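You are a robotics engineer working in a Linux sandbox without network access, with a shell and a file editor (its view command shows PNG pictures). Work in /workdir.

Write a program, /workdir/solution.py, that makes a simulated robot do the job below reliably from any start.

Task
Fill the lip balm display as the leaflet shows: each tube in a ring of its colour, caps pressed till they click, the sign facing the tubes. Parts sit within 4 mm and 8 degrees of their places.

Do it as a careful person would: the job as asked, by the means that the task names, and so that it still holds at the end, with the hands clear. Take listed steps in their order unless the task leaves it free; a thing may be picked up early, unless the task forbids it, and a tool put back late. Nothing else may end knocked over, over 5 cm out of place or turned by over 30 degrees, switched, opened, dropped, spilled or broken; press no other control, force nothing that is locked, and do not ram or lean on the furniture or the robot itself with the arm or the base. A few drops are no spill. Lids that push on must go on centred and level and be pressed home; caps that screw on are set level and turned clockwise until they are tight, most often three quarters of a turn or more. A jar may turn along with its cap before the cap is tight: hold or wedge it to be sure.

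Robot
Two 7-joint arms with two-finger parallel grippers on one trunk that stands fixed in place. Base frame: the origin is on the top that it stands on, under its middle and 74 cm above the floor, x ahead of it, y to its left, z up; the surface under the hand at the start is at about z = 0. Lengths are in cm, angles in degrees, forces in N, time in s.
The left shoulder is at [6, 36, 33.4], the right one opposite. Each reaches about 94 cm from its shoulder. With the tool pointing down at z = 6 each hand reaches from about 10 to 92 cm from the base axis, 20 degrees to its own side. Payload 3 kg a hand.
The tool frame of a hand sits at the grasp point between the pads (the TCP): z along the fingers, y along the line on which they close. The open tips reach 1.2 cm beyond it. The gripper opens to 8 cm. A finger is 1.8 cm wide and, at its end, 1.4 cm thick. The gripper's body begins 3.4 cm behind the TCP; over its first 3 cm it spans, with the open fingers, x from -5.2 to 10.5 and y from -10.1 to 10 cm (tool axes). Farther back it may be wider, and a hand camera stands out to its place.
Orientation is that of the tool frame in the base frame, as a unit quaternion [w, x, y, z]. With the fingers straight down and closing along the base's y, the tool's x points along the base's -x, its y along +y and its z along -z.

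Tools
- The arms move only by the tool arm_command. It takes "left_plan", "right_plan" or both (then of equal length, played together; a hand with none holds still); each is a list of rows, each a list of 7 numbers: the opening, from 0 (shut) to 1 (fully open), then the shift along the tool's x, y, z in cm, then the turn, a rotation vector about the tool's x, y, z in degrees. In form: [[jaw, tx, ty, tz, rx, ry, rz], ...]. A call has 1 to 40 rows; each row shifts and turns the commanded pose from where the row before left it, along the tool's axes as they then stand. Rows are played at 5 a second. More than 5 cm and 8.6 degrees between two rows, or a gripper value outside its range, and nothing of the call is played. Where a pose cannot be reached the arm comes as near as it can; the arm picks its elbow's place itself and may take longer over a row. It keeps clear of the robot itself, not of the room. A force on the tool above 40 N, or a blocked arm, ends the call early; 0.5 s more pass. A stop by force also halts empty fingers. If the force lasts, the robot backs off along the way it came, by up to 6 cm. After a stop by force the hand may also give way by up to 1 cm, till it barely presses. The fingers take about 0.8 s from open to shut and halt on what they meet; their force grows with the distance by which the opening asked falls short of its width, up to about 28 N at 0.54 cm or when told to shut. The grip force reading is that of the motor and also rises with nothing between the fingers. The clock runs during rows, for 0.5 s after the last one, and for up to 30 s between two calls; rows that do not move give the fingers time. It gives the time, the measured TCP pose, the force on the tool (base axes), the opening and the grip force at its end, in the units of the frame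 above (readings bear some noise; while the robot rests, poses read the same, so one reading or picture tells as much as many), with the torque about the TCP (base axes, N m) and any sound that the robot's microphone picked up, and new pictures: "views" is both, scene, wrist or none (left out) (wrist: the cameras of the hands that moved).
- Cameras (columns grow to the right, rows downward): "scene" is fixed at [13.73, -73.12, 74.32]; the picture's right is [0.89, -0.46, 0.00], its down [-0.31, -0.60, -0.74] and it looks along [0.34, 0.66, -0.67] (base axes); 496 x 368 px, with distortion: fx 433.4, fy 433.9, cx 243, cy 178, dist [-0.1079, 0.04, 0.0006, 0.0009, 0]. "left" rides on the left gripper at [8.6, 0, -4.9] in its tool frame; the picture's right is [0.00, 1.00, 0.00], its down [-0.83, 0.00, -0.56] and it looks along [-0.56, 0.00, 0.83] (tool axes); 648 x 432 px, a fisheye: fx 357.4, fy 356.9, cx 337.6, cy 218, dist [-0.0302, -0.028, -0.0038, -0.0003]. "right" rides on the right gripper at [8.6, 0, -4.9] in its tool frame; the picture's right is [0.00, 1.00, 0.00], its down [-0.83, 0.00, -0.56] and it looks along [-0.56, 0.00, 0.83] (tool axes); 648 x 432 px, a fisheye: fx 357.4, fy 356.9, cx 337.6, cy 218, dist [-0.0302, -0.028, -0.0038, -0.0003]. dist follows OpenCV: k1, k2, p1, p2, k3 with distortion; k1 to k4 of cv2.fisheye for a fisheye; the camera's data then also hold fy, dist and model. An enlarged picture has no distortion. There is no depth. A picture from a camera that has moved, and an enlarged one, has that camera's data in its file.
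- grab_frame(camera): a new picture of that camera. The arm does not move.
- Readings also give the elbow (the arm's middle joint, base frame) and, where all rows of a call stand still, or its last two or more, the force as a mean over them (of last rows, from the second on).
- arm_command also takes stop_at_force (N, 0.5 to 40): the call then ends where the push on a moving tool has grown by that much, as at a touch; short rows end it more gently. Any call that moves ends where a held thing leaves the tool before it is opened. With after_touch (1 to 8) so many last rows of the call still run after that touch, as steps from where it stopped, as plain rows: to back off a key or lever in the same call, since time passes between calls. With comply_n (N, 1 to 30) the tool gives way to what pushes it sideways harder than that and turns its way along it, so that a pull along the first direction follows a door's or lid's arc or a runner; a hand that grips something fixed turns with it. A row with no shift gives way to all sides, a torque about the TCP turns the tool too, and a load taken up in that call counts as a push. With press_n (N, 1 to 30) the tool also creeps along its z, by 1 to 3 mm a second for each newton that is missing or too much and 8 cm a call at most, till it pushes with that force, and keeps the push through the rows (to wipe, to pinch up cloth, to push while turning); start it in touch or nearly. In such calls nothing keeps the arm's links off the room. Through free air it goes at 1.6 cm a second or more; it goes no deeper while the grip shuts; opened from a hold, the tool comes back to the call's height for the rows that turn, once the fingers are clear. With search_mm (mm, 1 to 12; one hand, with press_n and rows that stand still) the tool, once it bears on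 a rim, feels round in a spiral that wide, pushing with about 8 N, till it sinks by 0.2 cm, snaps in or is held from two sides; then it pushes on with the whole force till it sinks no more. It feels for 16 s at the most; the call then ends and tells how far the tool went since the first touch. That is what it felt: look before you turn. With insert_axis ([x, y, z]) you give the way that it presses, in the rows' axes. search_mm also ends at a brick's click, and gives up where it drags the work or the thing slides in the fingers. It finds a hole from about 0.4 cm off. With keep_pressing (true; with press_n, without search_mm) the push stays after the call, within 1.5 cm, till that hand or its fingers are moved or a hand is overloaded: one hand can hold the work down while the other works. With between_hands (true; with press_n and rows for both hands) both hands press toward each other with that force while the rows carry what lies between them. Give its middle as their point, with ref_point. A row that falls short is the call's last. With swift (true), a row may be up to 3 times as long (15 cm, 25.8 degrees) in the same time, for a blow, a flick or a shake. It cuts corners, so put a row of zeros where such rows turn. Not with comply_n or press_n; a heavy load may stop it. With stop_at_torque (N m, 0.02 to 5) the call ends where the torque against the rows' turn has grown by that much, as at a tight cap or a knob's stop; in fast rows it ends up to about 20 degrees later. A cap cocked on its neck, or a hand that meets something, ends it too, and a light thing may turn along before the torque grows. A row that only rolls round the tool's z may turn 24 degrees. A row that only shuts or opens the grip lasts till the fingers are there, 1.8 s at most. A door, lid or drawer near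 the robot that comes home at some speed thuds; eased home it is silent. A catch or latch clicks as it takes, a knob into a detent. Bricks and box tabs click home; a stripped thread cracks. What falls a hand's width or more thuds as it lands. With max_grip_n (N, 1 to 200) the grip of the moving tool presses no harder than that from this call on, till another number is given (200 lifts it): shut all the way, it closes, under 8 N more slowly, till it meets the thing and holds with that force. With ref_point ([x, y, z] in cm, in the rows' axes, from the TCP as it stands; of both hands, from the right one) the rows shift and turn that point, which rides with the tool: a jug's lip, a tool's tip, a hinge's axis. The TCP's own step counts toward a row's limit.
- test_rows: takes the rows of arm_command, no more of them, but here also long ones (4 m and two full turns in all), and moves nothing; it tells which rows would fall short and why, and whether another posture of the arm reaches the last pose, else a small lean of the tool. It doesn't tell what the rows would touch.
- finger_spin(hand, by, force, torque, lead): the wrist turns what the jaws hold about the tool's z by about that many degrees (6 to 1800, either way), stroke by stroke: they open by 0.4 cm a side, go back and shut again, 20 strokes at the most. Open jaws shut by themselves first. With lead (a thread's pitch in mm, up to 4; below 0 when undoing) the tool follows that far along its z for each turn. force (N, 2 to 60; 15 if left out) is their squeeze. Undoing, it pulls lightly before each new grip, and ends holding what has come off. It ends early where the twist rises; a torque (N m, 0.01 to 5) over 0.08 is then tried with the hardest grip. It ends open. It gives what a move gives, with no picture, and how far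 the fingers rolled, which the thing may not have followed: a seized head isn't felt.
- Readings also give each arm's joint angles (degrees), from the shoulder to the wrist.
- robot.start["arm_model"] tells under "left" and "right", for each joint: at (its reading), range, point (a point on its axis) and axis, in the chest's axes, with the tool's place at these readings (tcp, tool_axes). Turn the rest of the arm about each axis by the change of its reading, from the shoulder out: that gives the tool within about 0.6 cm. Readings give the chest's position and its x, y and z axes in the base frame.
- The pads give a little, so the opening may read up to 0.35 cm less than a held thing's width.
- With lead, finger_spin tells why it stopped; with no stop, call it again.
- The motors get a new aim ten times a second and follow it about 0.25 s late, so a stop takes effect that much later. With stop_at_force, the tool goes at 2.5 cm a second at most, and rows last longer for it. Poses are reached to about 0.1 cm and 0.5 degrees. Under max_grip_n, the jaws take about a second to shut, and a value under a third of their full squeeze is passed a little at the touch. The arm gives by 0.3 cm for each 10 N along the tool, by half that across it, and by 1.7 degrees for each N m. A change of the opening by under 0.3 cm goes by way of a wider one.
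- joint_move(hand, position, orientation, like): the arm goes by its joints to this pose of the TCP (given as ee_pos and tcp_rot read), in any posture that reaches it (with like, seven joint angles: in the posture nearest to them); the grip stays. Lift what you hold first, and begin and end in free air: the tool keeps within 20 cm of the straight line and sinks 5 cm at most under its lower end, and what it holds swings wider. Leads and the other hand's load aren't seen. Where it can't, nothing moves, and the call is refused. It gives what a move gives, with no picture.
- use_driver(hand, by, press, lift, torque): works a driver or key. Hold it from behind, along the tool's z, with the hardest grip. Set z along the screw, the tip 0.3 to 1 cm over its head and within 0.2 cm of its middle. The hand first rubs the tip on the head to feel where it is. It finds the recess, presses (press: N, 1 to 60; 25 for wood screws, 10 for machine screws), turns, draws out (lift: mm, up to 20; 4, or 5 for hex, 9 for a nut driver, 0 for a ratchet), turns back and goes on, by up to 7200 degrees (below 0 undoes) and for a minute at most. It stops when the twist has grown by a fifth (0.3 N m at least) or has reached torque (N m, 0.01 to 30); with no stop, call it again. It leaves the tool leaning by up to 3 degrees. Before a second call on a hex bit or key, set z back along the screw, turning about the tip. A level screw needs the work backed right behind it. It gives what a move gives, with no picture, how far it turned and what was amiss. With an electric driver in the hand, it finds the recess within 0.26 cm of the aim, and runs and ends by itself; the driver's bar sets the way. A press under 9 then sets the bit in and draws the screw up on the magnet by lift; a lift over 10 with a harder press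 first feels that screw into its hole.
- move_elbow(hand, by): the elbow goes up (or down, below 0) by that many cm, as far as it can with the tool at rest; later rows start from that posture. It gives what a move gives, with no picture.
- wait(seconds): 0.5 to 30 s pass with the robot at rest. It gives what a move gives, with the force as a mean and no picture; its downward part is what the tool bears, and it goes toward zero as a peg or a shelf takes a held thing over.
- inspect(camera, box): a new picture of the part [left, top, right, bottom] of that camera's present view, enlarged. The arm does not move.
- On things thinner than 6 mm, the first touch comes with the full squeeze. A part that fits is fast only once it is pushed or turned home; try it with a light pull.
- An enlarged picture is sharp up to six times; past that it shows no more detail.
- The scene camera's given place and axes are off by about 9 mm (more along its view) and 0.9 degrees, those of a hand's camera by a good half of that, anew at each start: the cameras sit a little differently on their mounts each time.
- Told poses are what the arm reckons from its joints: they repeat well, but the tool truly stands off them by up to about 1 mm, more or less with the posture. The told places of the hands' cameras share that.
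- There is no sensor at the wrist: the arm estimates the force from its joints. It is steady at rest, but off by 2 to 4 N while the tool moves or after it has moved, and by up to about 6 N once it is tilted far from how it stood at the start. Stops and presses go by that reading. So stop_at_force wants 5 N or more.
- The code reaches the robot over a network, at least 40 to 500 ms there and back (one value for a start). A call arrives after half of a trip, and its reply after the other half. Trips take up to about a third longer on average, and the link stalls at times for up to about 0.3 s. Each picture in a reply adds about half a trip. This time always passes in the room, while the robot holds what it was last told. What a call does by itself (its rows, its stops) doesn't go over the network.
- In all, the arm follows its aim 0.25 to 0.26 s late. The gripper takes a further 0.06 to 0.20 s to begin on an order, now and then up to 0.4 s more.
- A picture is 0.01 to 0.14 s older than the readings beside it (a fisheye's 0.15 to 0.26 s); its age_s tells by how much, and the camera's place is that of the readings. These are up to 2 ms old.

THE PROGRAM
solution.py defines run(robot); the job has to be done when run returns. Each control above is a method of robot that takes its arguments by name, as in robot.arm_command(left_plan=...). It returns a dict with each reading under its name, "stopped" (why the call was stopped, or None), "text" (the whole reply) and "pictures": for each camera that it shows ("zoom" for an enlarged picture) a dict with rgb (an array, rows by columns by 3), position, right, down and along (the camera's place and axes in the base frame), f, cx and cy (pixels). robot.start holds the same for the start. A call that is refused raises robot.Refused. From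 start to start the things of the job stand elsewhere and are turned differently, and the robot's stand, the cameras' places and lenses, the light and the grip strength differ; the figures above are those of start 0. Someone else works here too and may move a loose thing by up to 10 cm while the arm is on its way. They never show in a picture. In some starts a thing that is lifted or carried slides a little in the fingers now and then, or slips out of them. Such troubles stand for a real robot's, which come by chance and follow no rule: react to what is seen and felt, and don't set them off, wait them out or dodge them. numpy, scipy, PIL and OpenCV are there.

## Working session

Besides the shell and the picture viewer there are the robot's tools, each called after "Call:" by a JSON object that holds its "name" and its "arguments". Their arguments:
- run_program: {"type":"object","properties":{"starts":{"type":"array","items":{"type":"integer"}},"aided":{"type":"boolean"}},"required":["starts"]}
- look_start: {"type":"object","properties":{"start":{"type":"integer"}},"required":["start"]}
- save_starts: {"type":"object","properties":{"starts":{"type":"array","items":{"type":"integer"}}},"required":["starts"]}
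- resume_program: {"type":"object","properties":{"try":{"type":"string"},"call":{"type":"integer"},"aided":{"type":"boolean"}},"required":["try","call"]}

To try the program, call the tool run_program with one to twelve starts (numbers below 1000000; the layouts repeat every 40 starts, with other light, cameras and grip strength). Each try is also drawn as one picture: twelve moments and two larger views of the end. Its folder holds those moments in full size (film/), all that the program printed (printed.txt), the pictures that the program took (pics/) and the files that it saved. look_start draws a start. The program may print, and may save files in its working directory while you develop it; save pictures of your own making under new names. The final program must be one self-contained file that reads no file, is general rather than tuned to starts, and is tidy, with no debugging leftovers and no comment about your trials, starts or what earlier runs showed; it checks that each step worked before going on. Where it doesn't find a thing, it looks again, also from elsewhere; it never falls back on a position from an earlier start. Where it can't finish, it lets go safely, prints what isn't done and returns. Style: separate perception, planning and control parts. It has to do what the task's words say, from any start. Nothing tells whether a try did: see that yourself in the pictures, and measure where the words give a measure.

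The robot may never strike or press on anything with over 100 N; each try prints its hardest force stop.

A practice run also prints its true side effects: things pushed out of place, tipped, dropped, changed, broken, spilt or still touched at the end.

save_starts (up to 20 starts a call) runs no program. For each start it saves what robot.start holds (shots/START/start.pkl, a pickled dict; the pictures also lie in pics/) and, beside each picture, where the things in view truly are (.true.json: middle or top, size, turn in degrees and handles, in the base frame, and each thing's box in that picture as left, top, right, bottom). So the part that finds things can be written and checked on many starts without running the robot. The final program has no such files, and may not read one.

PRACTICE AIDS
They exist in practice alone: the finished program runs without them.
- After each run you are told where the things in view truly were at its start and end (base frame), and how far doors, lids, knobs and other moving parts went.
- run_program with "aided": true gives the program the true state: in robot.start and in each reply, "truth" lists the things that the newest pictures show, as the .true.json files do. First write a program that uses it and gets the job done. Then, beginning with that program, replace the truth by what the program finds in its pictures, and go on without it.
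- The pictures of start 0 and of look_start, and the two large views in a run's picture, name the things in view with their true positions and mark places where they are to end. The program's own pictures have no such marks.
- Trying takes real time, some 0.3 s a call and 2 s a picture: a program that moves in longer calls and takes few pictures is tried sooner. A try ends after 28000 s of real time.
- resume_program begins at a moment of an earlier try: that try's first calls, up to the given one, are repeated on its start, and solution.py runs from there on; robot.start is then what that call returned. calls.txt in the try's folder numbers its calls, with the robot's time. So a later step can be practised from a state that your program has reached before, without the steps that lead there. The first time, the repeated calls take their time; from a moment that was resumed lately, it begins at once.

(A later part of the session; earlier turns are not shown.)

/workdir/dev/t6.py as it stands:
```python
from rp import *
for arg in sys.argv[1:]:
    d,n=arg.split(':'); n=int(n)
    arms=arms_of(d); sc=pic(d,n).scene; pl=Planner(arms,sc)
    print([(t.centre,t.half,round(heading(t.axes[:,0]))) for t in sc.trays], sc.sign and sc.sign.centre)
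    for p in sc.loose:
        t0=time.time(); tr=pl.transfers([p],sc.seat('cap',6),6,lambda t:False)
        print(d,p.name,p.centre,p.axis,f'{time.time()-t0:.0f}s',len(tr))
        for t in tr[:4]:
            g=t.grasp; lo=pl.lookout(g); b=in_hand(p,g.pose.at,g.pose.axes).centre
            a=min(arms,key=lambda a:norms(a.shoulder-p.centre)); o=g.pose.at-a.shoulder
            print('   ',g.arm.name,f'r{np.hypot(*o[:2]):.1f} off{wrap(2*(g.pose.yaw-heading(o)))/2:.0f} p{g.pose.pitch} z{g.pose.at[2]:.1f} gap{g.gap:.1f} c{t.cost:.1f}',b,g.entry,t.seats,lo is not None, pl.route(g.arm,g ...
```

```bash
cd /workdir/dev; cat src/4_control.py | tail -n +401
```

```text
        sign, support = measure_sign(views, grasp.thing, [])
        if support < 0.45:
            raise Surprise("the sign is no longer where it was")
        hand.go(grasp.following(sign).shifted(grasp.entry), step=1.5)
        return sign

    @staticmethod
    def check_load(hand, view=None):
        load, support = measure_load(view or hand.look(hand.held.centre, 4.2), hand.load)
        if support > 0.45:
            hand.load = load

    def sight_block(self, hand):
        """Measure the load and the block from over the seat."""
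        scene, view = self.scene, hand.look()
        if hand.load.kind != "sign":
            self.check_load(hand)
        block, support = measure_block([view], scene.block, [hand.held.shape] + scene.fitted(), rough=True)
        if support < 0.5:
            self.find_block_again(self.mover.views_round(scene.block.origin + UP, (32.0, 37.0), 3, hand=hand))
            raise Trouble("the display is no longer where it was")
        scene.block = block

    def sight_seat(self, hand, ring):
        """Measure the load and its seat in one close picture. Gives the seat."""
        scene, kind = self.scene, hand.load.kind
        seat = scene.seat(kind, ring)
        mouth = seat.foot + ENTRY[kind] * UP
        view = hand.look() if kind == "sign" else hand.look((mouth + hand.held.centre) / 2, 4.2)
        self.check_load(hand, view)
        blockers = [hand.held.shape] + scene.fitted(ring)
        if kind == "cap":
            tube, support = measure_part([view], scene.seat("tube", ring), blockers + scene.block.shapes(), TUBE_DOUBT)
            centre = tube.centre + (seat.centre[2] - tube.centre[2]) * tube.axis
            return replace(seat, centre=centre) if support > 0.45 else seat
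        block, support = measure_block([view], scene.block, blockers, fine=True)
        if support > 0.45:
            scene.block = block
        return scene.seat(kind, ring)

    def confirm(self, hand, seat, ring):
        """Make sure that what the hand has let go of is in its seat. Gives how it sits: its height or its lean."""
        scene, sign = self.scene, seat.kind == "sign"
        measure, blockers = lean_in_slot if sign else height_in_seat, scene.block.shapes() + scene.fitted(ring)
        result = measure([hand.look() if sign else hand.look(seat.centre, 4.5)], seat, blockers)
        if result is None:
            result = measure(self.mover.views_round(seat.centre + UP, (24.0, 29.0), 2, 8.0), seat, blockers)
        if result is None:
            raise Surprise(f"the {seat.name} is not in its place")
        return result


class Job:
    """Does the steps of the leaflet in order, and checks each of them."""
    STEPS = [(kind, ring) for row in ROWS for kind in ("tube", "cap") for ring in row] + [("sign", None)]
    ATTEMPTS = 10

    def __init__(self, robot):
        self.hands = [Hand(robot, name) for name in HANDS]
        arms = [hand.arm for hand in self.hands]
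        self.scene = Scene(robot_shapes(arms))
        self.planner = Planner(arms, self.scene)
        self.mover = Mover(self.hands, self.planner)
        self.watcher = Watcher(self.mover, self.scene)
        self.surprised = False
        self.sign_home = None
        self.attempts = dict.fromkeys(self.STEPS, 0)
        self.tried = {step: [] for step in self.STEPS}

    # --- Handling ---

    def pick(self, hand, grasp):
        scene, sign = self.scene, grasp.thing.kind == "sign"
        hand.opening = grasp.gap
        thing = self.watcher.sight_sign(hand, grasp) if sign else self.watcher.sight_part(hand, grasp)
        pose = grasp.following(thing)
        hand.go(pose.shifted(grasp.entry - 0.3 * unit(grasp.entry)))
        if hand.lower(pose, 8.0, 0.4):
            raise Surprise(f"the hand met something beside the {thing.name}")
        hand.set_opening(0.0)
        load = squared(thing, hand.pose)
        if not -0.3 < hand.gap - width_across(load) < 0.25 or hand.gap < 0.2:
            hand.set_opening(grasp.gap)
            raise Trouble(f"the fingers missed the {thing.name}")
        hand.load = load
        if sign:
            scene.sign, self.sign_home = None, hand.pose
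        else:
            scene.loose.remove(grasp.thing)
        hand.go(hand.pose.shifted(grasp.entry * [1, 1, 0] + 3.5 * UP), step=1.0)

    def put_down(self, hand):
        """Set a tube or cap on a free spot, or the sign back where it stood."""
        sign = hand.load.kind == "sign"
        if not sign:
            self.watcher.check_load(hand)
        goal = self.sign_home if sign else self.planner.set_down(hand.arm, hand.load, hand.held)
        if goal is None:
            raise Trouble(f"there is no place for the {hand.load.name}")
        self.mover.travel(hand, goal.shifted((5.0 if sign else 3.0) * UP))
        hand.lower(goal.shifted(-0.1 * UP), 6.0, 0.3)
        thing = hand.held
        hand.let_go()
        hand.go(hand.pose.shifted(HOVER * UP), step=1.5)
        if sign:
            self.scene.sign = thing
        else:
            self.watcher.look_round(thing.centre)

    def seating(self, hand, load, ring):
        """The best pose in reach that has the load in its seat, or None."""
        seatings = self.planner.seatings(hand.arm, load, self.scene.seat(load.kind, ring), ring, 5)
        return next((pose for _, pose in seatings if self.mover.can_visit(hand, [pose.shifted(HOVER * UP), pose])), None)

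    def square_sign(self, hand, yaw):
        """Rest the sign's edge on the block beside the slot: that levels it, and tells how low it hangs."""
        block = self.scene.block
        rest = Sign(block.place(SLOT - [0.0, 1.3, 0.0]) + SIGN_HALF[2] * UP, about_z(block.yaw))
        pose = holding_pose(hand.load, rest.centre, yaw)
        hand.go(pose.at_height(max(hand.at[2], pose.at[2] + 2.5)))
        if not hand.lower(pose.shifted(-2.0 * UP), 9.0, 0.4):
            raise Surprise("the sign did not meet the display")
        hand.load = in_hand(rest, hand.at, hand.axes)
        hand.nudge(1.0, 0.5)

    def insert(self, hand, ring, yaw, short):
        """Aim and lower the load to so far short of its seat, at most thrice. Gives the seat, or None."""
        kind = hand.load.kind
        seat = self.scene.seat(kind, ring)
        for offset in (0.0, 0.2, -0.2):
            if kind == "sign":
                yaw = seat.yaw + 180.0 * (hand.load.axes[0, 0] > 0)
                self.square_sign(hand, yaw)
            hand.go(holding_pose(hand.load, seat.centre + (ENTRY[kind] + 1.4) * UP, yaw), step=1.2)
            seat = self.watcher.sight_seat(hand, ring)
            goal = holding_pose(hand.load, seat.centre + offset * direction(yaw), yaw)
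            for rise in (0.8, 0.35):
                hand.go(goal.shifted((ENTRY[kind] + rise) * UP), step=0.7)
            depth = {"tube": short if short > 0.5 else -0.2, "cap": 0.25, "sign": -0.3}[kind]
            hand.lower(goal.shifted(depth * UP), 9.0)
            if hand.at[2] - goal.at[2] < max(depth, 0.0) + (0.55 if depth < 0.5 else 0.35):
                return seat
            hand.nudge(ENTRY[kind], 0.5)
        return None

    def fit(self, hand, ring):
        """Put the load in its seat and let go. Tells whether that could be done."""
        scene, kind = self.scene, hand.load.kind
        for _ in range(3):
            pose = self.seating(hand, hand.load, ring)
            if pose is None:
                return False
            self.mover.travel(hand, pose.shifted(HOVER * UP))
            planned, aim = hand.load, scene.seat(kind, ring).centre
            self.watcher.sight_block(hand)
            if norms(hand.load.foot - planned.foot) < 0.5 and angle_between(hand.load.axis, planned.axis) < 6.0:
                break
        hand.clicked = False
        seat = self.insert(hand, ring, pose.yaw, (pose.at + pose.axes @ planned.centre - aim)[2])
        if seat is None:
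            if kind == "sign":
                raise Trouble("the sign does not go into its slot")
            return False
        if kind == "cap":
            hand.press()
        hand.let_go()
        scene.note_fitted(kind, ring, hand.clicked)
        if kind == "sign":
            self.leave_sign(hand, seat)
        else:
            hand.go(hand.pose.shifted(5.0 * UP), step=1.5)
            self.watcher.confirm(hand, seat, ring)
        return True

    def leave_sign(self, hand, seat):
        """Draw back from the sign. If it has come to lean in its slot, set it upright between the fingers."""
        hold, above = hand.pose, hand.pose.shifted(5.0 * UP)
        for tries_left in (2, 1, 0):
            hand.set_opening(3.6)
            hand.go(above, step=1.0)
            if self.watcher.confirm(hand, seat, None) < 3.0 or not tries_left:
                return
            self.mover.take_turn(hand)
            self.mover.travel(hand, above)
            if hand.lower(hold, 8.0, 0.4):
                raise Trouble("the fingers met the sign")
            hand.set_opening(0.0)
            hand.let_go()

    def press_cap(self, ring):
        """Press a cap that sits loosely on its tube with the shut fingertips."""
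        under_tips = Part("cap", "white", (FINGER_REACH + LENGTH["cap"] / 2) * UP, -UP)
        for hand in self.mover.by_readiness():
            self.mover.take_turn(hand)
            pose = self.seating(hand, under_tips, ring)
            if pose:
                hand.opening, hand.clicked = 0.0, False
                self.mover.travel(hand, pose.shifted(3.0 * UP))
                hand.lower(pose.shifted(-0.3 * UP), 7.0)
                hand.press()
                hand.nudge(4.0, 1.0)
                if not hand.clicked:
                    raise Surprise("the cap did not click")
                return self.scene.unpressed.discard(ring)
        raise Trouble("the cap cannot be pressed")

    # --- The order of the job ---

    def choose(self, seat, ring, tried):
        """The best transfer not yet tried that the robot finds in reach, and its hand."""
        def refused(transfer):
            grasp = transfer.grasp
            return any(grasp.arm is old.arm and norms(grasp.pose.at - old.pose.at) < 1.0
                       and np.abs(grasp.pose.axes - old.pose.axes).max() < 0.1 for old in tried)

        for _ in range(8):
            transfers = self.planner.transfers(self.scene.like(seat), seat, ring, refused)
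            if not transfers:
                break
            for transfer in transfers[:4]:
                grasp = transfer.grasp
                if seat.kind == "cap" and abs(grasp.thing.axis[2]) < 0.9 and not grasp.thing.ends_known:
                    self.watcher.check_ends(grasp.thing)
                    break
                tried.append(grasp)
                hand = next(hand for hand in self.hands if hand.arm is grasp.arm)
                self.mover.take_turn(hand)
                if hand.gap > grasp.gap + 1.0:
                    hand.set_opening(grasp.gap)
                visit = [self.planner.lookout(grasp) or grasp.above, grasp.above, grasp.pose, grasp.above]
                if self.mover.can_visit(hand, visit, [transfer.goal.shifted(4.0 * UP), transfer.goal]):
                    return hand, transfer
        tried.clear()
        raise Surprise(f"no {seat.name} is in sight and in reach")

    def attempt(self, kind, ring):
        """One go at a step."""
        seat = self.scene.seat(kind, ring)
        hand = next((hand for hand in self.hands if hand.load), None)
        if hand is None:
            if kind == "cap" and ring in self.scene.unpressed:
                return self.press_cap(ring)
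            hand, transfer = self.choose(seat, ring, self.tried[kind, ring])
            self.pick(hand, transfer.grasp)
            if not transfer.seats:
                return self.put_down(hand)
        if hand.load.name != seat.name or not self.fit(hand, ring):
            self.put_down(hand)

    def trying(self, action, *arguments):
        """Do something, and tell whether it worked. After a trouble the hand draws back."""
        try:
            action(*arguments)
            return True
        except (Trouble, self.hands[0].robot.Refused) as trouble:
            print(trouble)
            self.surprised |= isinstance(trouble, Surprise)
            for hand in self.hands:
                if not hand.parked:
                    self.mover.back_off(hand, isinstance(trouble, Stuck))
            return False

    def next_step(self):
        """The first step that is still to do and has not been given up, or None."""
        return next(((kind, ring) for kind, ring in self.STEPS
                     if not self.scene.is_done(kind, ring) and self.attempts[kind, ring] < self.ATTEMPTS
                     and (kind != "cap" or ring in self.scene.tubes)), None)

    def work(self):
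        """Do step after step. After a surprise, look the table over as soon as the hands are empty."""
        while True:
            if self.surprised and not any(hand.load for hand in self.hands):
                self.trying(self.watcher.look_everywhere)
                self.surprised = False
            step = self.next_step()
            if step is None:
                return
            self.attempts[step] += 1
            self.trying(self.attempt, *step)

    def empty(self, hand):
        """Put the load away; failing that, let go of it where it first touches."""
        if not any(self.trying(self.put_down, hand) or not hand.load for _ in range(2)):
            hand.lower(hand.pose.at_height(1.0), 6.0, 0.5)
            hand.let_go()
            hand.nudge(HOVER, 1.0)

    def finish(self):
        """Look the display over, and end with both hands empty and high above the table."""
        _, right = self.hands
        for hand in self.hands:
            if hand.load:
                self.empty(hand)
        self.watcher.take_stock()
        self.mover.take_turn(right)
        self.mover.fly(right, Pose(np.array([45.0, -15.0, 36.0]), 0.0))

    def do(self):
        """Do the job. Gives the steps that are not done."""
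        if any(self.trying(self.watcher.get_to_know) for _ in range(3)):
            for _ in range(3):
                self.work()
                if self.trying(self.finish) and self.next_step() is None:
                    break
                self.surprised = True
        return [step for step in self.STEPS if not self.scene.is_done(*step)]


def run(robot):
    undone = Job(robot).do()
    for kind, ring in undone:
        print("Not done: " + ("the sign" if kind == "sign" else f"the {kind} for ring {ring + 1}"))
    if not undone:
        print("The display is filled.")
```

```bash
cd /workdir/dev; ./lg 021_start229 330 480 220 | grep -v measure_part | head -120
```

```text
  #330 p083 [197, 148, 481, 432]
    measure_load [0.16 0.05 1.01] -2.5 d [ 0.14  0.05 -0.17] 2.6 sup 0.86 err [ 0.05 -0.06  0.13] yaw 148.0 tilt 0 own 2.8
    measure_block [35.11 -4.95  0.02] -98.67 d [-0.04 -0.08 -0.04] sup 0.99 err [ 0.01 -0.05  0.02] yaw -99.0 tilt 0
  #332 p084 [214, 165, 468, 419]
    measure_load [0.11 0.04 1.1 ] -1.2 d [-0.06 -0.01  0.09] 1.3 sup 0.90 err [-0.04  0.01  0.08] yaw 148.0 tilt 3 own 1.6
    measure_block [35.09 -4.94  0.02] -98.67 d [-0.02  0.01  0.  ] sup 1.00 err [-0.01 -0.04  0.02] yaw -99.0 tilt 0
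confirm @337
  #338 p085 [227, 125, 457, 355]
    height_in_seat green tube 0.01
attempt @338 cap 4
pick @342 right white cap [31.43 35.25  1.05] pose [31.43 35.25  1.7 ] 90 0.0 gap 3.2 cost 3.6
  #346 p086 
look_round @346
  #350 p087 
  #353 p088 
  #356 p089 
    find_parts w(34.2,36.8)0.86 w(21.7,32.0)0.70
PRINT the white cap is no longer as it was seen
attempt @356 cap 4
pick @357 right white cap [34.25 36.75  1.05] pose [34.26 36.7   1.7 ] 100 -10.0 gap 3.2 cost 2.5
  #360 p090 
    find_parts w(34.2,36.8)0.96 wL(36.1,47.0)0.25
  #362 p091 [255, 209, 415, 369]
    closed_end 0.02
fit @366
  #370 p092 
  #371 p093 [188, 138, 482, 432]
    measure_load [ 0.11 -0.08  0.54] 10.0 d [ 0.09 -0.08 -0.08] 0.0 sup 1.00 err [0.07 0.09 0.03] yaw -75.0 tilt 0 own 0.2
    measure_block [35.19 -4.85  0.04] -98.87 d [0.1  0.09 0.02] sup 0.99 err [0.09 0.05 0.04] yaw -99.0 tilt 0
  #373 p094 [193, 152, 473, 432]
    measure_load [ 0.08 -0.07  0.55] 10.0 d [-0.03  0.01  0.01] 0.0 sup 0.98 err [0.08 0.14 0.09] yaw -74.0 tilt 0 own 0.3
confirm @380
  #381 p095 [209, 109, 459, 359]
    height_in_seat white cap -0.03
attempt @381 cap 5
pick @384 right white cap [21.68 31.96  1.05] pose [21.75 31.9   1.98] 140 -20.0 gap 3.2 cost 4.9
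  #388 p096 [205, 82, 471, 348]
  #393 p097 [203, 83, 471, 351]
    find_parts w(21.6,32.3)0.69
  #396 p098 [271, 251, 399, 379]
    closed_end 0.02
fit @400
  #404 p099 
  #405 p100 [188, 138, 482, 432]
    measure_load [ 0.24 -0.08  0.79] 19.7 d [ 0.07 -0.08 -0.03] 0.2 sup 0.93 err [0.06 0.09 0.03] yaw 179.0 tilt 0 own 0.4
    measure_block [35.2  -4.83  0.02] -98.9 d [ 0.02  0.02 -0.02] sup 1.00 err [0.1  0.07 0.02] yaw -99.0 tilt 0
  #407 p101 [188, 146, 474, 432]
    measure_load [ 0.24 -0.1   0.76] 19.6 d [-0.   -0.02 -0.03] 0.1 sup 0.98 err [ 0.07  0.09 -0.  ] yaw 179.0 tilt 1 own 0.2
confirm @414
  #415 p102 [201, 76, 463, 338]
    height_in_seat white cap 0.01
attempt @415 cap 6
PRINT no white cap is in sight and in reach
look_everywhere @416
  #419 p103 
  #421 p104 
  #423 p105 
  #425 p106 
  #427 p107 
  #429 p108 
  #434 p109 
  #436 p110 
  #438 p111 
  #440 p112 
  #442 p113 
  #444 p114 
    measure_block [35.14 -4.97  0.2 ] -98.88 d [-0.06 -0.13  0.18] sup 0.86 err [ 0.04 -0.07  0.2 ] yaw -99.0 tilt 0
take_stock @444
  #447 p115 [194, 69, 484, 359]
  #450 p116 [212, 87, 466, 341]
  #455 p117 [212, 89, 466, 343]
    measure_block [35.15 -5.    0.07] -98.72 d [ 0.   -0.03 -0.13] sup 0.99 err [ 0.05 -0.1   0.07] yaw -99.0 tilt 0
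    height_in_seat orange tube None
    height_in_seat white cap -0.04
    height_in_seat purple tube None
    height_in_seat white cap -0.05
    height_in_seat purple tube None
    height_in_seat white cap -0.04
    height_in_seat orange tube None
    height_in_seat white cap -0.03
    height_in_seat green tube None
    height_in_seat white cap -0.07
    height_in_seat orange tube None
    height_in_seat white cap -0.07
    height_in_seat green tube -0.08
    height_in_seat white cap None
    measure_sign [43.48 23.47  6.63] -89.7 sup 0.70 err [-0.02 -0.03  0.13] yaw -90.0 tilt 0
    measure_sign [ 35.47 -42.14   6.47] -178.1 sup 0.21 err [ -8.03 -65.64  -0.03] yaw -90.0 tilt 0
    measure_sign [28.38 48.17  6.49] -0.2 sup 0.21 err [-15.12  24.67  -0.01] yaw -90.0 tilt 0
    measure_sign [31.86 47.87  6.47] 0.1 sup 0.20 err [-11.64  24.37  -0.03] yaw -90.0 tilt 0
    find_parts gL(36.8,-56.2)0.44 gL(28.1,-54.1)0.26 w(50.1,24.6)0.23 gL(41.3,-60.3)0.21
attempt @455 cap 6
PRINT no white cap is in sight and in reach
look_everywhere @455
  #458 p118 
  #460 p119 
  #462 p120 
  #464 p121 
  #466 p122 
  #468 p123 
  #471 p124 
  #473 p125 
  #475 p126 
  #477 p127 
  #479 p128 
```

```bash
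cd /workdir/dev; cat src/3_planning.py
```

```text
# =============================================================================
# Planning
# =============================================================================

LENS = np.array([8.6, 0.0, -4.9])
SIGHT = np.array([-0.56, 0.0, 0.83])
TIGHT, ROOMY = 0.25, 1.3
OVER_PARTS = 6.5
WRIST_RADIUS = 6.5
HOVER = 8.0
RELEASE_SLACK = 0.6
EARLY_RELEASE = 0.9


class Arm:
    """Kinematics of one arm, from the robot's own description of it."""

    def __init__(self, name, model, chest):
        self.name = name
        self.zero, self.limits = np.array(model["at"]), np.array(model["range"])
        self.points, self.axes = np.array(model["point"]) + chest, unit(np.array(model["axis"]))
        self.tcp, self.tool = np.array(model["tcp"]) + chest, np.array(model["tool_axes"]).T
        self.shoulder = self.points[0]
        self.side, self.sense = np.sign(self.shoulder[1]), np.sign(self.axes[0, 2])
        self.posture_at = lru_cache(maxsize=None)(self.solve)

    def column(self):
        x, y, z = self.shoulder
        return [Rod(np.array([x, y, 3.0]), UP, 8.0, 3.0), Rod(np.array([x, y, z / 2]), UP, 7.2, z / 2),
                Rod(self.shoulder, UP, 10.0, 7.0)]

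    def guard(self):
        """The space round the column that the robot keeps the hands out of."""
        x, y, _ = self.shoulder
        return [Rod(np.array([x, y, 21.2]), UP, 10.15, 17.8), Rod(np.array([x, y, 2.0]), UP, 9.2, 2.0)]

    def forward(self, joints):
        turns = turned(self.axes * (joints - self.zero)[:, None])
        axes, shift, points, directions = np.eye(3), np.zeros(3), [], []
        for turn, point, axis in zip(turns, self.points, self.axes):
            points.append(axes @ point + shift)
            directions.append(axes @ axis)
            axes = axes @ turn
            shift = points[-1] - axes @ point
        return axes @ self.tcp + shift, axes @ self.tool, np.array(points), np.array(directions)

    def polar(self, pose):
        """Radius and azimuth of the wrist about the arm's base, and the yaw from that azimuth."""
        offset = pose.at - 21.0 * pose.axes[:, 2] - self.shoulder
        azimuth = heading(offset)
        return np.hypot(*offset[:2]), azimuth, wrap(pose.yaw - azimuth, 45.0 * self.sense)

    def guess(self, pose):
        """A quick price for the wrist's twist and stretch; infinite where plainly out of reach."""
        radius, _, twist = self.polar(pose)
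        twist = abs(twist - 45.0 * self.sense)
        if not 26.0 < radius < 81.0 or twist > 175.0:
            return np.inf
        return (twist / 200.0) ** 2 + 0.5 * ramp(radius, 34.0, 26.0) + 0.5 * ramp(radius, 70.0, 81.0)

    def solve(self, x, y, z, yaw, pitch):
        pose = Pose(np.array([x, y, z], float), yaw, pitch)
        if not np.isfinite(self.guess(pose)):
            return None
        _, azimuth, twist = self.polar(pose)
        joints = np.array([self.sense * azimuth, 10.0, 0.0, 110.0, 0.0, 60.0, -self.sense * twist])
        low, high = self.limits.T + [[2.0], [-2.0]]
        low[3] = 42.0
        stiffness = np.array([1.0, 1.0, 0.3, 1.0, 1.0, 1.0, 1.0])
        worst = np.inf
        for _ in range(25):
            at, axes, points, directions = self.forward(joints)
            miss = np.r_[pose.at - at, 20.0 * Rotation.from_matrix(pose.axes @ axes.T).as_rotvec()]
            size = np.linalg.norm(miss)
            if size < 0.1:
                return joints
            if abs(size - worst) < 0.02 * size:
                break
            worst = size
            slopes = np.vstack([np.cross(directions, at - points).T, 20.0 * directions.T]) * stiffness
            step = np.degrees(stiffness * (slopes.T @ np.linalg.solve(slopes @ slopes.T + np.eye(6), miss)))
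            joints = np.clip(joints + step * min(1.0, 30.0 / np.abs(step).max()), low, high)
        return None

    def posture(self, pose):
        return self.posture_at(*np.rint(pose.at), round(wrap(pose.yaw)), round(pose.pitch))

    def strain(self, joints):
        """Grows as joints come near their ends or the arm near its full stretch."""
        margins = np.minimum(joints - self.limits[:, 0], self.limits[:, 1] - joints)
        return float(ramp(margins, 30.0, 5.0).sum() + ramp(joints[3], 70.0, 45.0) + abs(joints[2]) / 60.0)

    def wrist_points(self, joints):
        """Middles of balls of WRIST_RADIUS that cover the wrist and the end of the forearm."""
        at, axes, points, directions = self.forward(joints)
        forearm = np.linspace(points[3], points[4], 6)[3:]
        return np.vstack([forearm + 5.0 * directions[5], forearm - 5.0 * directions[5],
                          at - np.array([[20.0], [25.0]]) * axes[:, 2]])

    def sweep(self, start, goal, step=3.3):
        """Poses from start to goal, about a step apart, on a way that bends round the arm's base."""
        ends = np.array([[*self.polar(p), p.pitch, p.at[2], p.at[0] - 21.0 * p.axes[0, 2]] for p in (start, goal)])
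        change = ends[1] - ends[0]
        count = max(norms(goal.at - start.at), np.hypot(change[1] + change[2], change[3]) / 2.4) / step
        poses = []
        for radius, azimuth, twist, pitch, z, ahead in np.linspace(*ends, int(count) + 2)[1:]:
            wrist = self.shoulder + radius * direction(azimuth)
            wrist[0] = min(wrist[0], max(ahead, FAR_LIMIT - 13.0))
            pose = Pose(wrist, azimuth + twist, pitch)
            poses.append(pose.shifted(21.0 * pose.axes[:, 2]).at_height(z))
        return poses

    def drawn_in(self, pose):
        """A pose high up near this one, where the arm has room on all sides."""
        radius, azimuth, twist = self.polar(pose)
        azimuth = self.side * max(self.side * azimuth, -45.0)
        at = self.shoulder + np.clip(radius, 40.0, 50.0) * direction(azimuth)
        return Pose(at, azimuth + twist).at_height(31.0)

    def aside(self):
        """A pose out of the other arm's way."""
        return Pose(self.shoulder + 40.0 * direction(50.0 * self.side), 50.0 * self.side).at_height(32.0)


def robot_shapes(arms):
    """The arms' columns, and the stand between them."""
    stand = [Rod(2.5 * UP, UP, 5.5, 2.5), Rod(35.0 * UP, UP, 3.0, 35.0),
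             Box(np.array([1.5, 0.0, 6.0]), np.eye(3), np.array([7.5, 3.0, 6.0]))]
    return stand + [shape for arm in arms for shape in arm.column()]


@lru_cache(maxsize=None)
def finger_points(gap):
    points = []
    for z in spread(-3.4, 1.2, 0.46):
        half = np.array([np.interp(z, [-2.4, 0.0], [1.1, 0.9]), np.interp(z, [-2.4, 0.0], [1.3, 0.7]), 0.0])
        ring = Box(np.array([0.0, gap / 2 + half[1], z]), np.eye(3), half + [0, 0, 1e-3]).skin(0.45)
        ring = ring[ring[:, 2] > z]
        edge = (np.abs(ring[:, :2] - [0.0, gap / 2 + half[1]]) > half[:2] - 1e-6).any(1)
        points.append(ring if z > 1.1 else ring[edge])
    points = np.vstack(points)
    return np.vstack([points, points * [1, -1, 1]])


@lru_cache(maxsize=None)
def body_points():
    """The hand behind its fingers: palm, side box, camera and its stalk, last link."""
    boxes = (((-2.1, -10.2, -7.0), (2.1, 10.2, -3.4)), ((-3.2, -10.2, -11.0), (3.2, 10.2, -7.0)),
             ((-5.2, -1.9, -8.4), (-2.1, 1.9, -4.6)), ((7.2, -1.5, -8.6), (9.6, 1.5, -4.9)),
             ((3.0, -1.5, -10.5), (7.2, 1.5, -7.2)))
    shapes = [Box((np.add(a, b)) / 2, np.eye(3), np.subtract(b, a) / 2) for a, b in boxes]
    shapes.append(Box(np.array([9.33, 0.0, -7.0]), about_y(-34.0), np.array([1.4, 1.5, 1.6])))
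    shapes.append(Rod(np.array([0.0, 0.0, -16.0]), UP, 5.0, 5.0))
    points = np.vstack([shape.skin(0.7) for shape in shapes])
    return points[np.min([shape.distance(points) for shape in shapes], axis=0) > -1e-3]


def crowding(rooms):
    """The price of having so little room; infinite where it is too little."""
    return np.where(rooms >= TIGHT, 2.0 * ramp(rooms, ROOMY, TIGHT), np.inf)


class Cloud:
    """Points that ride with the tool, in bunches for quick tests of many poses."""

    def __init__(self, points):
        cells = np.unique(np.floor(points / 2.4), axis=0, return_inverse=True)[1].ravel()
        bunches = [points[cells == k] for k in range(cells.max() + 1)]
        size = max(len(bunch) for bunch in bunches)
        self.points = np.array([np.resize(bunch, (size, 3)) for bunch in bunches])
        self.middles = (self.points.max(1) + self.points.min(1)) / 2
        self.radii = norms(self.points - self.middles[:, None]).max(1)

    def distances(self, poses, shapes, limit):
        """For each pose the distance to the nearest shape, or limit if that is less."""
        at, axes = np.array([p.at for p in poses]), np.array([p.axes for p in poses])
        middles = at[:, None] + self.middles @ axes.transpose(0, 2, 1)
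        best = np.full(len(poses), float(limit))
        for shape in shapes:
            if norms(at - shape.centre).min() < shape.span + 22.0:
                rough = shape.distance(middles)
                best = np.minimum(best, (rough + self.radii).min(1))
                k, bunch = np.nonzero((rough - self.radii < best[:, None]) & (best[:, None] > 0.0))
                if len(k):
                    points = at[k, None] + self.points[bunch] @ axes[k].transpose(0, 2, 1)
                    np.minimum.at(best, k, shape.distance(points).min(1))
        return best


@lru_cache(maxsize=None)
def hand_clouds(gap):
    return Cloud(finger_points(gap)), Cloud(body_points())


def in_hand(thing, at, axes):
    return thing.moved(axes.T, -axes.T @ at)


def holding_pose(load, centre, yaw, lean=0.0):
    """The tool pose that has the load's middle at centre, its axis leaning by lean."""
    axis = FINGERS_DOWN @ load.axis
    pose = Pose(centre, yaw, wrap(lean - np.degrees(np.arctan2(axis[0], axis[2]))))
    return pose.shifted(-pose.axes @ load.centre)


def lowest(shape):
    return float(shape.skin(1.0)[:, 2].min())


def squared(thing, pose):
    """The thing in the tool's frame once the pads have closed on it and squared it."""
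    load = in_hand(thing, pose.at, pose.axes)
    if load.kind == "sign":
        return load
    keep = np.array([0, 1, 0]) if abs(load.axis[1]) > 0.8 else np.array([1, 0, 1])
    return replace(load, centre=load.centre * [1, 0, 1], axis=unit(load.axis * keep))


def width_across(load):
    """The width along the closing line of a thing that is given in the tool's frame."""
    if load.kind == "sign":
        return 2 * SIGN_HALF[1]
    along = min(abs(load.axis[1]), 1.0)
    return LENGTH[load.kind] * along + 2 * RADIUS[load.kind] * np.sqrt(1.0 - along ** 2)


@dataclass(eq=False)
class Grasp:
    arm: Arm
    thing: object
    pose: Pose
    gap: float
    cost: float
    entry: np.ndarray = None

    @property
    def load(self):
        return squared(self.thing, self.pose)

    def following(self, thing):
        """The tool's pose for the same hold on the thing where it now is."""
        if thing.kind == "sign":
            turn = thing.yaw - self.thing.yaw
        else:
            turn = heading(thing.axis) - heading(self.thing.axis) if abs(thing.axis[2]) < 0.9 else 0.0
        at = thing.centre + about_z(turn) @ (self.pose.at - self.thing.centre)
        return Pose(at, self.pose.yaw + wrap(turn), self.pose.pitch).at_height(self.pose.at[2])

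    @property
    def above(self):
        """Where the last stretch begins, with the fingers clear of the thing."""
        return self.pose.shifted(self.entry)


@dataclass(eq=False)
class Transfer:
    """A grasp, and the tool's pose when it lets go: in the seat, or on a free spot."""
    grasp: Grasp
    goal: Pose
    cost: float
    seats: bool


class Planner:
    """Chooses grasps, places and ways that are in reach and touch nothing."""

    def __init__(self, arms, scene):
        self.arms, self.scene = arms, scene
        self.guards = [shape for arm in arms for shape in arm.guard()]

    def rooms(self, poses, gap, obstacles, held=None, limit=ROOMY):
        """For each pose the room round the hand; below 0 where it comes too near the floor."""
        fingers, body = hand_clouds(round(gap, 1))
        floors = [Box(-UP * 50.0, np.eye(3), np.array([500.0, 500.0, 50.0]))] + self.scene.trays
        rooms = np.minimum(fingers.distances(poses, obstacles + self.guards, limit),
                           body.distances(poses, obstacles + self.guards + ([held] if held else []), limit))
        grounded = (fingers.distances(poses, floors, 0.2) < 0.1) | (body.distances(poses, floors, 0.3) < 0.25)
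        return np.where(grounded, -1.0, rooms)

    def effort(self, arm, poses):
        """How hard these poses are for the arm, or None where one is out of its reach."""
        others = [s for s in self.scene.large() + [beyond_work()] if norms(s.centre[:2] - arm.shoulder[:2]) > 1.0]
        effort = 0.0
        for pose in poses:
            joints = arm.posture(pose)
            if joints is None:
                return None
            wrist = arm.wrist_points(joints)
            if min(wrist[:, 2].min() - 3.0, *(s.distance(wrist).min() for s in others)) < WRIST_RADIUS:
                return None
            apart = min(norms(wrist - other.shoulder).min() for other in self.arms if other is not arm)
            if apart < 19.0:
                return None
            effort = max(effort, arm.strain(joints) + 1.5 * ramp(apart, 34.0, 21.0) + ramp(apart, 23.0, 19.0))
        return effort

    def best_in_reach(self, arm, poses, costs, count=2):
        """(cost, index) of the cheapest few poses that the arm reaches, also hovering over them."""
        found = []
        guesses = costs + np.array([arm.guess(pose) for pose in poses])
        for k in np.argsort(guesses):
            if len(found) == count or not np.isfinite(guesses[k]):
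                break
            for price, way_out in ((0.0, UP), (1.0, -poses[k].axes[:, 2])):
                effort = self.effort(arm, [poses[k], poses[k].shifted(HOVER * way_out)])
                if effort is not None:
                    found.append((guesses[k] + effort + price, k))
                    break
        return found

    @staticmethod
    def hidden_shares(poses, target, shapes):
        """For each pose, how much of a small target other things hide from the camera."""
        eyes = np.array([pose.at + pose.axes @ LENS for pose in poses])[:, None, None]
        points = (target + np.vstack([np.eye(3), -np.eye(3)]) * 0.8)[:, None]
        rays = points + np.linspace(0.05, 0.9, 24)[:, None] * (eyes - points)
        hidden = np.zeros(rays.shape[:2], bool)
        for shape in shapes:
            if shape.distance(target) < 10.0:
                hidden |= shape.distance(rays).min(-1) < 0.0
        return hidden.mean(1)

    # --- Grasps ---

    @staticmethod
    def styles(thing):
        """Ways to hold a thing: the price of their awkwardness, and their poses."""
        def around(pad, yaw, pitch):
            pose = Pose(pad, yaw, pitch)
            return pose.shifted(-PAD_MIDDLE * pose.axes[:, 2])

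        def reach_below(pitch):
            return 0.9 * (np.cos(np.radians(pitch)) + abs(np.sin(np.radians(pitch))))
< truncated lines 336-351 >
....0, 55.0, 58.0, 60.0, -10.0, -20.0, -30.0, -35.0, -40.0, -45.0)
            for pitch, (rank, height), back in product(pitches, enumerate(heights), (0.0, 0.35, -0.35, 0.7)):
                height = max(height, reach_below(pitch) + 0.3)
                touch = LENGTH[thing.kind] - height + pad_depth(pitch, back)
                if touch > 0.38 and not (back < 0.0 and abs(pitch) > 25.0 or back > 0.5 and abs(pitch) < 25.0):
                    price = 0.6 * rank if thing.kind == "tube" else np.interp(touch, [0.4, 1.0, 1.6], [4.0, 0.6, 0.0])
                    price += 8.0 * min(abs(back), 0.45) + abs(pitch - (0.0 if thing.upright else 45.0)) / 15.0
                    pad = thing.centre + (height - LENGTH[thing.kind] / 2) * UP
                    yield price, lambda a=(pad, np.copysign(1.0, pitch) * back, pitch): all_round(*a)
        else:
            skews = [0.0, 15.0, -15.0, 30.0, -30.0] + ([90.0, 75.0, 105.0] if thing.kind == "cap" else [])
            stations = (0.3, -0.7) if thing.kind == "tube" else (0.2,)
            pitches = (0.0, 15.0, -15.0, 25.0, -25.0, -33.0, -37.0, 35.0, 45.0, 50.0)
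            floor = lowest(thing.shape)
            for skew, side, pitch, station in product(skews, (0.0, 180.0), pitches, stations):
                endwise = abs(skew) > 45.0
                pad = thing.centre + (0.0 if endwise else station) * thing.axis
                pad = pad + max(0.0, floor + reach_below(pitch) + 0.2 - pad[2]) * UP
                righting = 0.0 if endwise else pitch if side == 0.0 else -pitch
                price = (min(abs(skew), abs(skew - 90.0)) / 15.0 + endwise + 0.3 * (station < 0)
                         + (abs(righting - 45.0) / 15.0 if righting > 30.0 else 2.5 + abs(pitch) / 30.0))
                yield price, lambda a=(pad, heading(thing.axis) + side + skew, pitch): [around(*a)]

    def grasps(self, thing, poses, price, arms, leeway):
        """The best few of these poses for each arm that touch nothing else and are in reach."""
        arms = [arm for arm in arms if any(np.isfinite(arm.guess(pose)) for pose in poses)]
        if not arms:
            return []
        obstacles = self.scene.obstacles(but=thing, leeway=leeway)
        gaps = width_across(in_hand(thing, poses[0].at, poses[0].axes)) + np.array([1.6, 0.6 if leeway else 0.8])
        costs = np.array([crowding(self.rooms(poses, gap, obstacles, thing.shape)) for gap in gaps]) + [[0.0], [0.5]]
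        cost = price + costs.min(0)
        if thing.kind != "sign" and np.isfinite(cost).any():
            raised = [pose.shifted(3.0 * UP) for pose in poses]
            cost += 2.0 * self.hidden_shares(raised, thing.centre + 0.5 * UP, self.scene.solids(but=thing))
        grasps = [Grasp(arm, thing, poses[k], gaps[costs[:, k].argmin()], total)
                  for arm in arms for total, k in self.best_in_reach(arm, poses, cost)]
        return [grasp for grasp in grasps if self.find_entry(grasp, obstacles)]

    def find_entry(self, grasp, obstacles):
        """Have a grasp come straight down, or on a slant where a column is too near. Tells whether it can."""
        thing, pose = grasp.thing, grasp.pose
        tips = (pose.at + finger_points(round(grasp.gap, 1)) @ pose.axes.T)[:, 2].min()
        rise = thing.shape.skin(1.0)[:, 2].max() - tips + 0.8
        for slant in (0.0, 2.0, 3.5):
            grasp.entry = rise * UP + slant * np.sign(pose.pitch) * direction(pose.yaw)
            way = [pose.shifted(share * grasp.entry) for share in (0.33, 0.67, 1.0)]
            if (self.rooms(way[-1:], grasp.gap, [])[0] > (0.6 if slant < 3.0 else TIGHT)
                    and (not slant or self.rooms(way, grasp.gap, obstacles).min() > TIGHT)
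                    and self.effort(grasp.arm, [grasp.above.shifted(5.0 * UP)]) is not None):
                return True
        return False

    # --- Places ---

    def seatings(self, arm, load, seat, ring, count=2):
        """(cost, pose) for the tool when it lets go of the load in its seat, the best first.

        Where the hand has no room so low, a tube is let go once its foot is in the ring.
        """
        if load.kind == "sign":
            yaws, obstacles = [seat.yaw + 180.0 * (load.axes[0, 0] > 0)], self.scene.obstacles(self.scene.sign)
        else:
            yaws, obstacles = self.scene.block.yaw + np.arange(0.0, 360.0, 10.0), self.scene.obstacles(ring=ring)
        for short in (0.0, EARLY_RELEASE) if load.kind == "tube" else (0.0,):
            poses = [holding_pose(load, seat.centre + short * UP, yaw) for yaw in yaws]
            costs = crowding(self.rooms(poses, width_across(load) + RELEASE_SLACK, obstacles)) + 5.0 * short
            if load.kind != "sign":
                costs += 3.0 * self.hidden_shares([pose.shifted(4.0 * UP) for pose in poses],
                                                  seat.foot + (HOLE_DEPTH + 0.85) * UP,
                                                  self.scene.large() + self.scene.fitted(ring))
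            found = sorted(self.best_in_reach(arm, poses, costs, count))
            if found:
                return [(cost, poses[k]) for cost, k in found]
        return []

    def free_spots(self, thing):
        """Open places on the bare table that both arms reach, the best first."""
        spots = lattice(np.arange(18.0, 55.0, 2.0), np.arange(-30.0, 31.0, 2.0), [1.0])
        obstacles = self.scene.obstacles(but=thing) + self.scene.trays
        room = np.min([shape.distance(spots) for shape in obstacles], axis=0)
        tall = np.min([shape.distance(spots + 6.0 * UP) for shape in obstacles], axis=0)
        radii = np.array([norms(spots[:, :2] - arm.shoulder[:2]) for arm in self.arms])
        awkward = (ramp(radii, 36.0, 28.0) + ramp(radii, 66.0, 76.0)).sum(0)
        away = norms(spots - thing.centre)
        merit = np.minimum(room, 6.0) + 0.5 * np.minimum(tall, 12.0) - 4.0 * awkward - 0.03 * away
        chosen = []
        for k in np.argsort(-merit):
            if len(chosen) < 8 and room[k] > 2.0 and all(norms(spots[k] - c) > 4.0 for c in chosen):
                chosen.append(spots[k])
        return [spot * [1, 1, 0] for spot in chosen]

    def set_down(self, arm, load, thing):
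        """A pose that stands the load up on a free spot, else one that lays it there."""
        obstacles = self.scene.obstacles(but=thing)
        level = holding_pose(load, np.zeros(3), 0.0).pitch
        if abs(load.axis[1]) > 0.8:
            leans = [-level]
        else:
            leans = [-np.sign(level) * a for a in ((0.0, 4.0) if load.kind == "tube" else (0.0, 6.0, 12.0, 18.0))]
            leans += sorted((90.0, -90.0, 70.0, -70.0, 110.0, -110.0),
                            key=lambda a: abs(wrap(level + a)) + 1.1 * abs(abs(a) - 90.0))
        spots, cargo = self.free_spots(thing), Cloud(load.shape.skin(0.7))
        for lean in leans:
            lying = abs(lean) > 45.0 or abs(load.axis[1]) > 0.8
            model = holding_pose(load, np.zeros(3), 0.0, lean)
            models = [model.shifted((fall - lowest(load.moved(model.axes, model.at).shape)) * UP)
                      for fall in ((0.0, 0.3, 0.6, 0.9) if lying else (0.0,))]
            model = next((m for m in models if self.rooms([m.shifted([-99.0, 0.0, 0.0])], 3.0, [])[0] >= 0), None)
            if model is None or not -50.0 < model.pitch < 65.0:
                continue
            for spot in spots:
                poses = [Pose(spot + about_z(yaw) @ model.at, yaw, model.pitch) for yaw in np.arange(0.0, 360.0, 20.0)]
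                rooms = np.minimum(self.rooms(poses, 3.2, obstacles, limit=2.0), cargo.distances(poses, obstacles, 2.0))
                costs = crowding(rooms - 0.5)
                if lying:
                    costs += [self.righting_cost(load.moved(p.axes, p.at), obstacles) if np.isfinite(cost) else 0.0
                              for p, cost in zip(poses, costs)]
                for _, k in sorted(self.best_in_reach(arm, poses, costs)):
                    return poses[k]
        return None

    def righting_cost(self, part, obstacles):
        """How hard it will be to take a lying part so that it can be stood up."""
        pose = Pose(part.centre + 0.9 * UP, heading(part.axis), 45.0)
        efforts = [self.effort(arm, [pose, pose.shifted(HOVER * UP)]) for arm in self.arms]
        effort = min((effort for effort in efforts if effort is not None), default=np.inf)
        return min(effort + crowding(self.rooms([pose], 3.2, obstacles))[0], 6.0)

    def transfers(self, things, seat, ring, refused):
        """Ways to get one of the things into the seat, or else to a better spot, the best first."""
        styles = sorted(((price, thing, poses) for thing in things for price, poses in self.styles(thing)),
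                        key=lambda style: style[0])
        seatings = {}

        def straight(price, thing, poses, leeway):
            if not (thing.kind == "sign" or thing.upright and price < 2.2):
                return []
            poses = poses()
            load = squared(thing, poses[0])
            key = tuple(np.round([*load.centre, *load.axis, poses[0].yaw], 1))
            if key not in seatings:
                seatings[key] = {arm: self.seatings(arm, load, seat, ring) for arm in self.arms}
            able = [arm for arm in self.arms if seatings[key][arm]]
            return [Transfer(grasp, goal, grasp.cost + cost, True)
                    for grasp in self.grasps(thing, poses, price, able, leeway)
                    for cost, goal in seatings[key][grasp.arm][:1]]

        def by_a_free_spot(price, thing, poses, leeway):
            grasps = sorted(self.grasps(thing, poses(), price, self.arms, leeway), key=lambda grasp: grasp.cost)
            goals = [self.set_down(grasp.arm, grasp.load, thing) for grasp in grasps]
            return [Transfer(grasp, goal, grasp.cost, False) for grasp, goal in zip(grasps, goals) if goal]

        for leeway, way in product((0.0, 0.25, 0.7), (straight,) if seat.kind == "sign" else (straight, by_a_free_spot)):
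            found, enough = [], np.inf
            for style in styles:
                if style[0] > enough:
                    break
                found += [transfer for transfer in way(*style, leeway) if not refused(transfer)]
                if found:
                    enough = min(enough, style[0] + min(1.0, min(t.grasp.cost for t in found) - style[0]) - 0.2)
            if found:
                return sorted(found, key=lambda transfer: transfer.cost)
        return []

    # --- Ways ---

    def arch(self, arm, start, goal, gap, load, berth):
        """Legs from start to goal: up, across at the least safe height, and down."""
        clouds, obstacles = hand_clouds(round(gap, 1)), self.scene.obstacles()
        pairs = [(cloud, obstacles + self.guards) for cloud in clouds]
        pairs += [(Cloud(load.shape.skin(0.7)), obstacles)] if load else []
        short = norms((goal.at - start.at)[:2]) < 8.0 and abs(wrap(goal.yaw - start.yaw)) < 12.0
        below = [Box(-UP * 50.0, np.eye(3), np.array([500.0, 500.0, 50.0 + (2.0 if short else OVER_PARTS)]))]
        if not short:
            below += [Yielding(shape, -berth) for shape in self.scene.fitted() + self.scene.small()]
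            below += [Yielding(self.scene.sign.shape, -2.0 * berth)] if self.scene.sign else []
        for height in np.arange(min(start.at[2], goal.at[2]), 36.0, 1.5):
            first, last = (pose.at_height(max(height, pose.at[2])) for pose in (start, goal))
            needed = [min(1.2, 0.8 * cloud.distances([first, last], shapes, 1.5).min()) for cloud, shapes in pairs]
            if min(needed) > (0.3 if berth else 0.18) and all(
                    cloud.distances(arm.sweep(first, last, step), shapes + below, 1.3).min() > room
                    for step in (3.3, 0.6) for (cloud, shapes), room in zip(pairs, needed)):
                return [[first], arm.sweep(first, last), [goal]]
        return None

    def route(self, arm, start, goal, gap, load):
        """Legs from start to goal, if need be by way of poses high up and drawn in."""
        first, last = arm.drawn_in(start), arm.drawn_in(goal)
        for berth in (1.5, 0.0):
            legs = self.arch(arm, start, goal, gap, load, berth)
            if legs:
                return legs
            away, back = (self.arch(arm, *ends, gap, load, berth) for ends in ((start, first), (last, goal)))
            if away and back:
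                return away + [arm.sweep(first, last)] + back
        return None

    def shows(self, pose, thing):
        """Whether the camera has a small thing in its picture from this pose, with nothing before it."""
        framed = angle_between((thing.centre - pose.at) @ pose.axes - LENS, SIGHT) < 29.0
        return framed and self.hidden_shares([pose], thing.centre + 0.5 * UP, self.scene.solids(but=thing))[0] < 0.4

    def lookout(self, grasp):
        """A pose above a grasp from which the camera looks steeply down on the thing, or None."""
        if grasp.thing.kind == "sign":
            return grasp.pose.shifted(HOVER * UP)
        lean = ramp(grasp.pose.pitch, 25.0, 0.0)
        poses = [grasp.pose.shifted(rise * UP + lean * back * direction(grasp.pose.yaw))
                 for back, rise in product((5.0, 2.5, 0.0), (7.0, 9.0, 12.0))]
        rooms = self.rooms(poses, grasp.gap, self.scene.obstacles())
        return next((pose for pose, room in zip(poses, rooms) if room >= ROOMY and self.shows(pose, grasp.thing)
                     and self.effort(grasp.arm, [pose]) is not None), None)

    @staticmethod
    def aimed(target, yaw, pitch, distance):
        """The tool pose whose camera looks at target from that distance."""
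        pose = Pose(target, yaw, pitch)
        return pose.shifted(-pose.axes @ (LENS + distance * SIGHT))

    def viewpoints(self, arm, target, distances, count, yaws=range(0, 360, 20), pitches=(0.0, 20.0, -20.0)):
        """Poses with a free view of target, each as unlike those before it as the arm allows."""
        poses = [self.aimed(target, *way) for way in product(yaws, pitches, distances)]
        rooms = self.rooms(poses, 8.0, self.scene.obstacles(), limit=2.5)
        hidden = self.hidden_shares(poses, target, [s for s in self.scene.large() if s.distance(target) > 0.85])
        rated = [(self.effort(arm, [pose]), pose) for pose, fit in zip(poses, (rooms > 2.0) & (hidden < 0.4)) if fit]
        rated = sorted(((effort + (pose.pitch < -18.0), pose) for effort, pose in rated if effort is not None),
                       key=lambda pair: pair[0])
        poses = [pose for k, (effort, pose) in enumerate(rated) if effort < 0.8 or k < count]
        chosen = poses[:1]
        while len(chosen) < min(count, len(poses)):
            chosen.append(max(poses, key=lambda p: min(
                np.linalg.norm(p.axes - c.axes) + 0.02 * norms(p.at - c.at) for c in chosen)))
        return chosen
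```

```bash
cd /workdir/dev; export OMP_NUM_THREADS=1; python t6.py 021_start229:118 021_start229:103 2>&1 | tail -20; grep -n "def likeliest" -A22 src/1_geometry.py; grep -n "def like" -A8 src/1_geometry.py | head -40; grep -n "def obstacles" -B25 -A25 src/1_geometry.py
```

```text
[(array([ 34.  , -35.38,   0.  ]), array([11.  , 10.12,  0.5 ]), 0), (array([36.5 , 23.37,  0.  ]), array([11.  , 10.12,  0.5 ]), 0)] [43.48 23.47  6.63]
[(array([ 34. , -35.5,   0. ]), array([11. , 10. ,  0.5]), 0), (array([36.5, 23.5,  0. ]), array([11. , 10. ,  0.5]), 0)] [43.51 23.39  6.65]
359:    def likeliest(self, parts):
360-        """Of parts that may be there, as many as the job still needs and those beyond doubt."""
361-        needed = ["white"] * (len(RINGS) - len(self.caps))
362-        needed += [colour for ring, colour in enumerate(self.colours) if ring not in self.tubes]
363-        kept = []
364-        for part in sorted(parts, key=lambda part: -part.score - 0.15 * part.upright):
365-            if part.score > 0.5 or part.colour in needed and part.score > (0.25 if part.upright else 0.35):
366-                kept.append(part)
367-                if part.colour in needed:
368-                    needed.remove(part.colour)
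369-        return kept
370-
371-    def rims(self):
372-        rims = []
373-        for tray, k, side in product(self.trays, (0, 1), (-1, 1)):
374-            half = np.array([*tray.half[:2], TRAY_RIM / 2])
375-            half[k] = 0.25
376-            centre = tray.centre + side * (tray.half[k] - 0.25) * tray.axes[:, k]
377-            rims.append(Box(np.array([*centre[:2], TRAY_RIM / 2]), tray.axes, half))
378-        return rims
379-
380-    def fitted(self, but=None):
381-        shapes = []
329:    def like(self, seat):
330-        """The loose things that would fit a seat."""
331-        return [thing for thing in [*self.loose, self.sign] if thing and thing.name == seat.name]
332-
333-    def is_done(self, kind, ring):
334-        if kind == "sign":
335-            return self.sign_fitted
336-        return ring in (self.tubes if kind == "tube" else self.caps - self.unpressed)
337-
--
359:    def likeliest(self, parts):
360-        """Of parts that may be there, as many as the job still needs and those beyond doubt."""
361-        needed = ["white"] * (len(RINGS) - len(self.caps))
362-        needed += [colour for ring, colour in enumerate(self.colours) if ring not in self.tubes]
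363-        kept = []
364-        for part in sorted(parts, key=lambda part: -part.score - 0.15 * part.upright):
365-            if part.score > 0.5 or part.colour in needed and part.score > (0.25 if part.upright else 0.35):
366-                kept.append(part)
367-                if part.colour in needed:
375-            half[k] = 0.25
376-            centre = tray.centre + side * (tray.half[k] - 0.25) * tray.axes[:, k]
377-            rims.append(Box(np.array([*centre[:2], TRAY_RIM / 2]), tray.axes, half))
378-        return rims
379-
380-    def fitted(self, but=None):
381-        shapes = []
382-        for ring in self.tubes - {but}:
383-            foot = self.block.seat(ring, "tube", "").foot
384-            stack = (((CAPPED_LENGTH, RADIUS["cap"]),) if ring in self.caps
385-                     else ((BODY_LENGTH, RADIUS["tube"]), (LENGTH["tube"], NECK_RADIUS)))
386-            shapes += [Rod(foot + top / 2 * UP, UP, radius, top / 2) for top, radius in stack]
387-        return shapes
388-
389-    def large(self, but=None):
390-        sign = self.sign.shape if self.sign and self.sign is not but else None
391-        block = self.block.shapes() if self.block else []
392-        return self.robot + block + [s for s in (sign, self.holder, self.leaflet) if s]
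393-
394-    def small(self, but=None):
395-        return self.rims() + [part.shape for part in self.loose if part is not but]
396-
397-    def solids(self, but=None, ring=None):
398-        return self.large(but) + self.fitted(ring) + self.small(but)
399-
400:    def obstacles(self, but=None, ring=None, leeway=0.0):
401-        slight = self.small(but) + ([self.clutter] if self.clutter else [])
402-        return (self.large(but) + self.fitted(ring) + [beyond_work()]
403-                + [Yielding(shape, leeway) for shape in slight])
```

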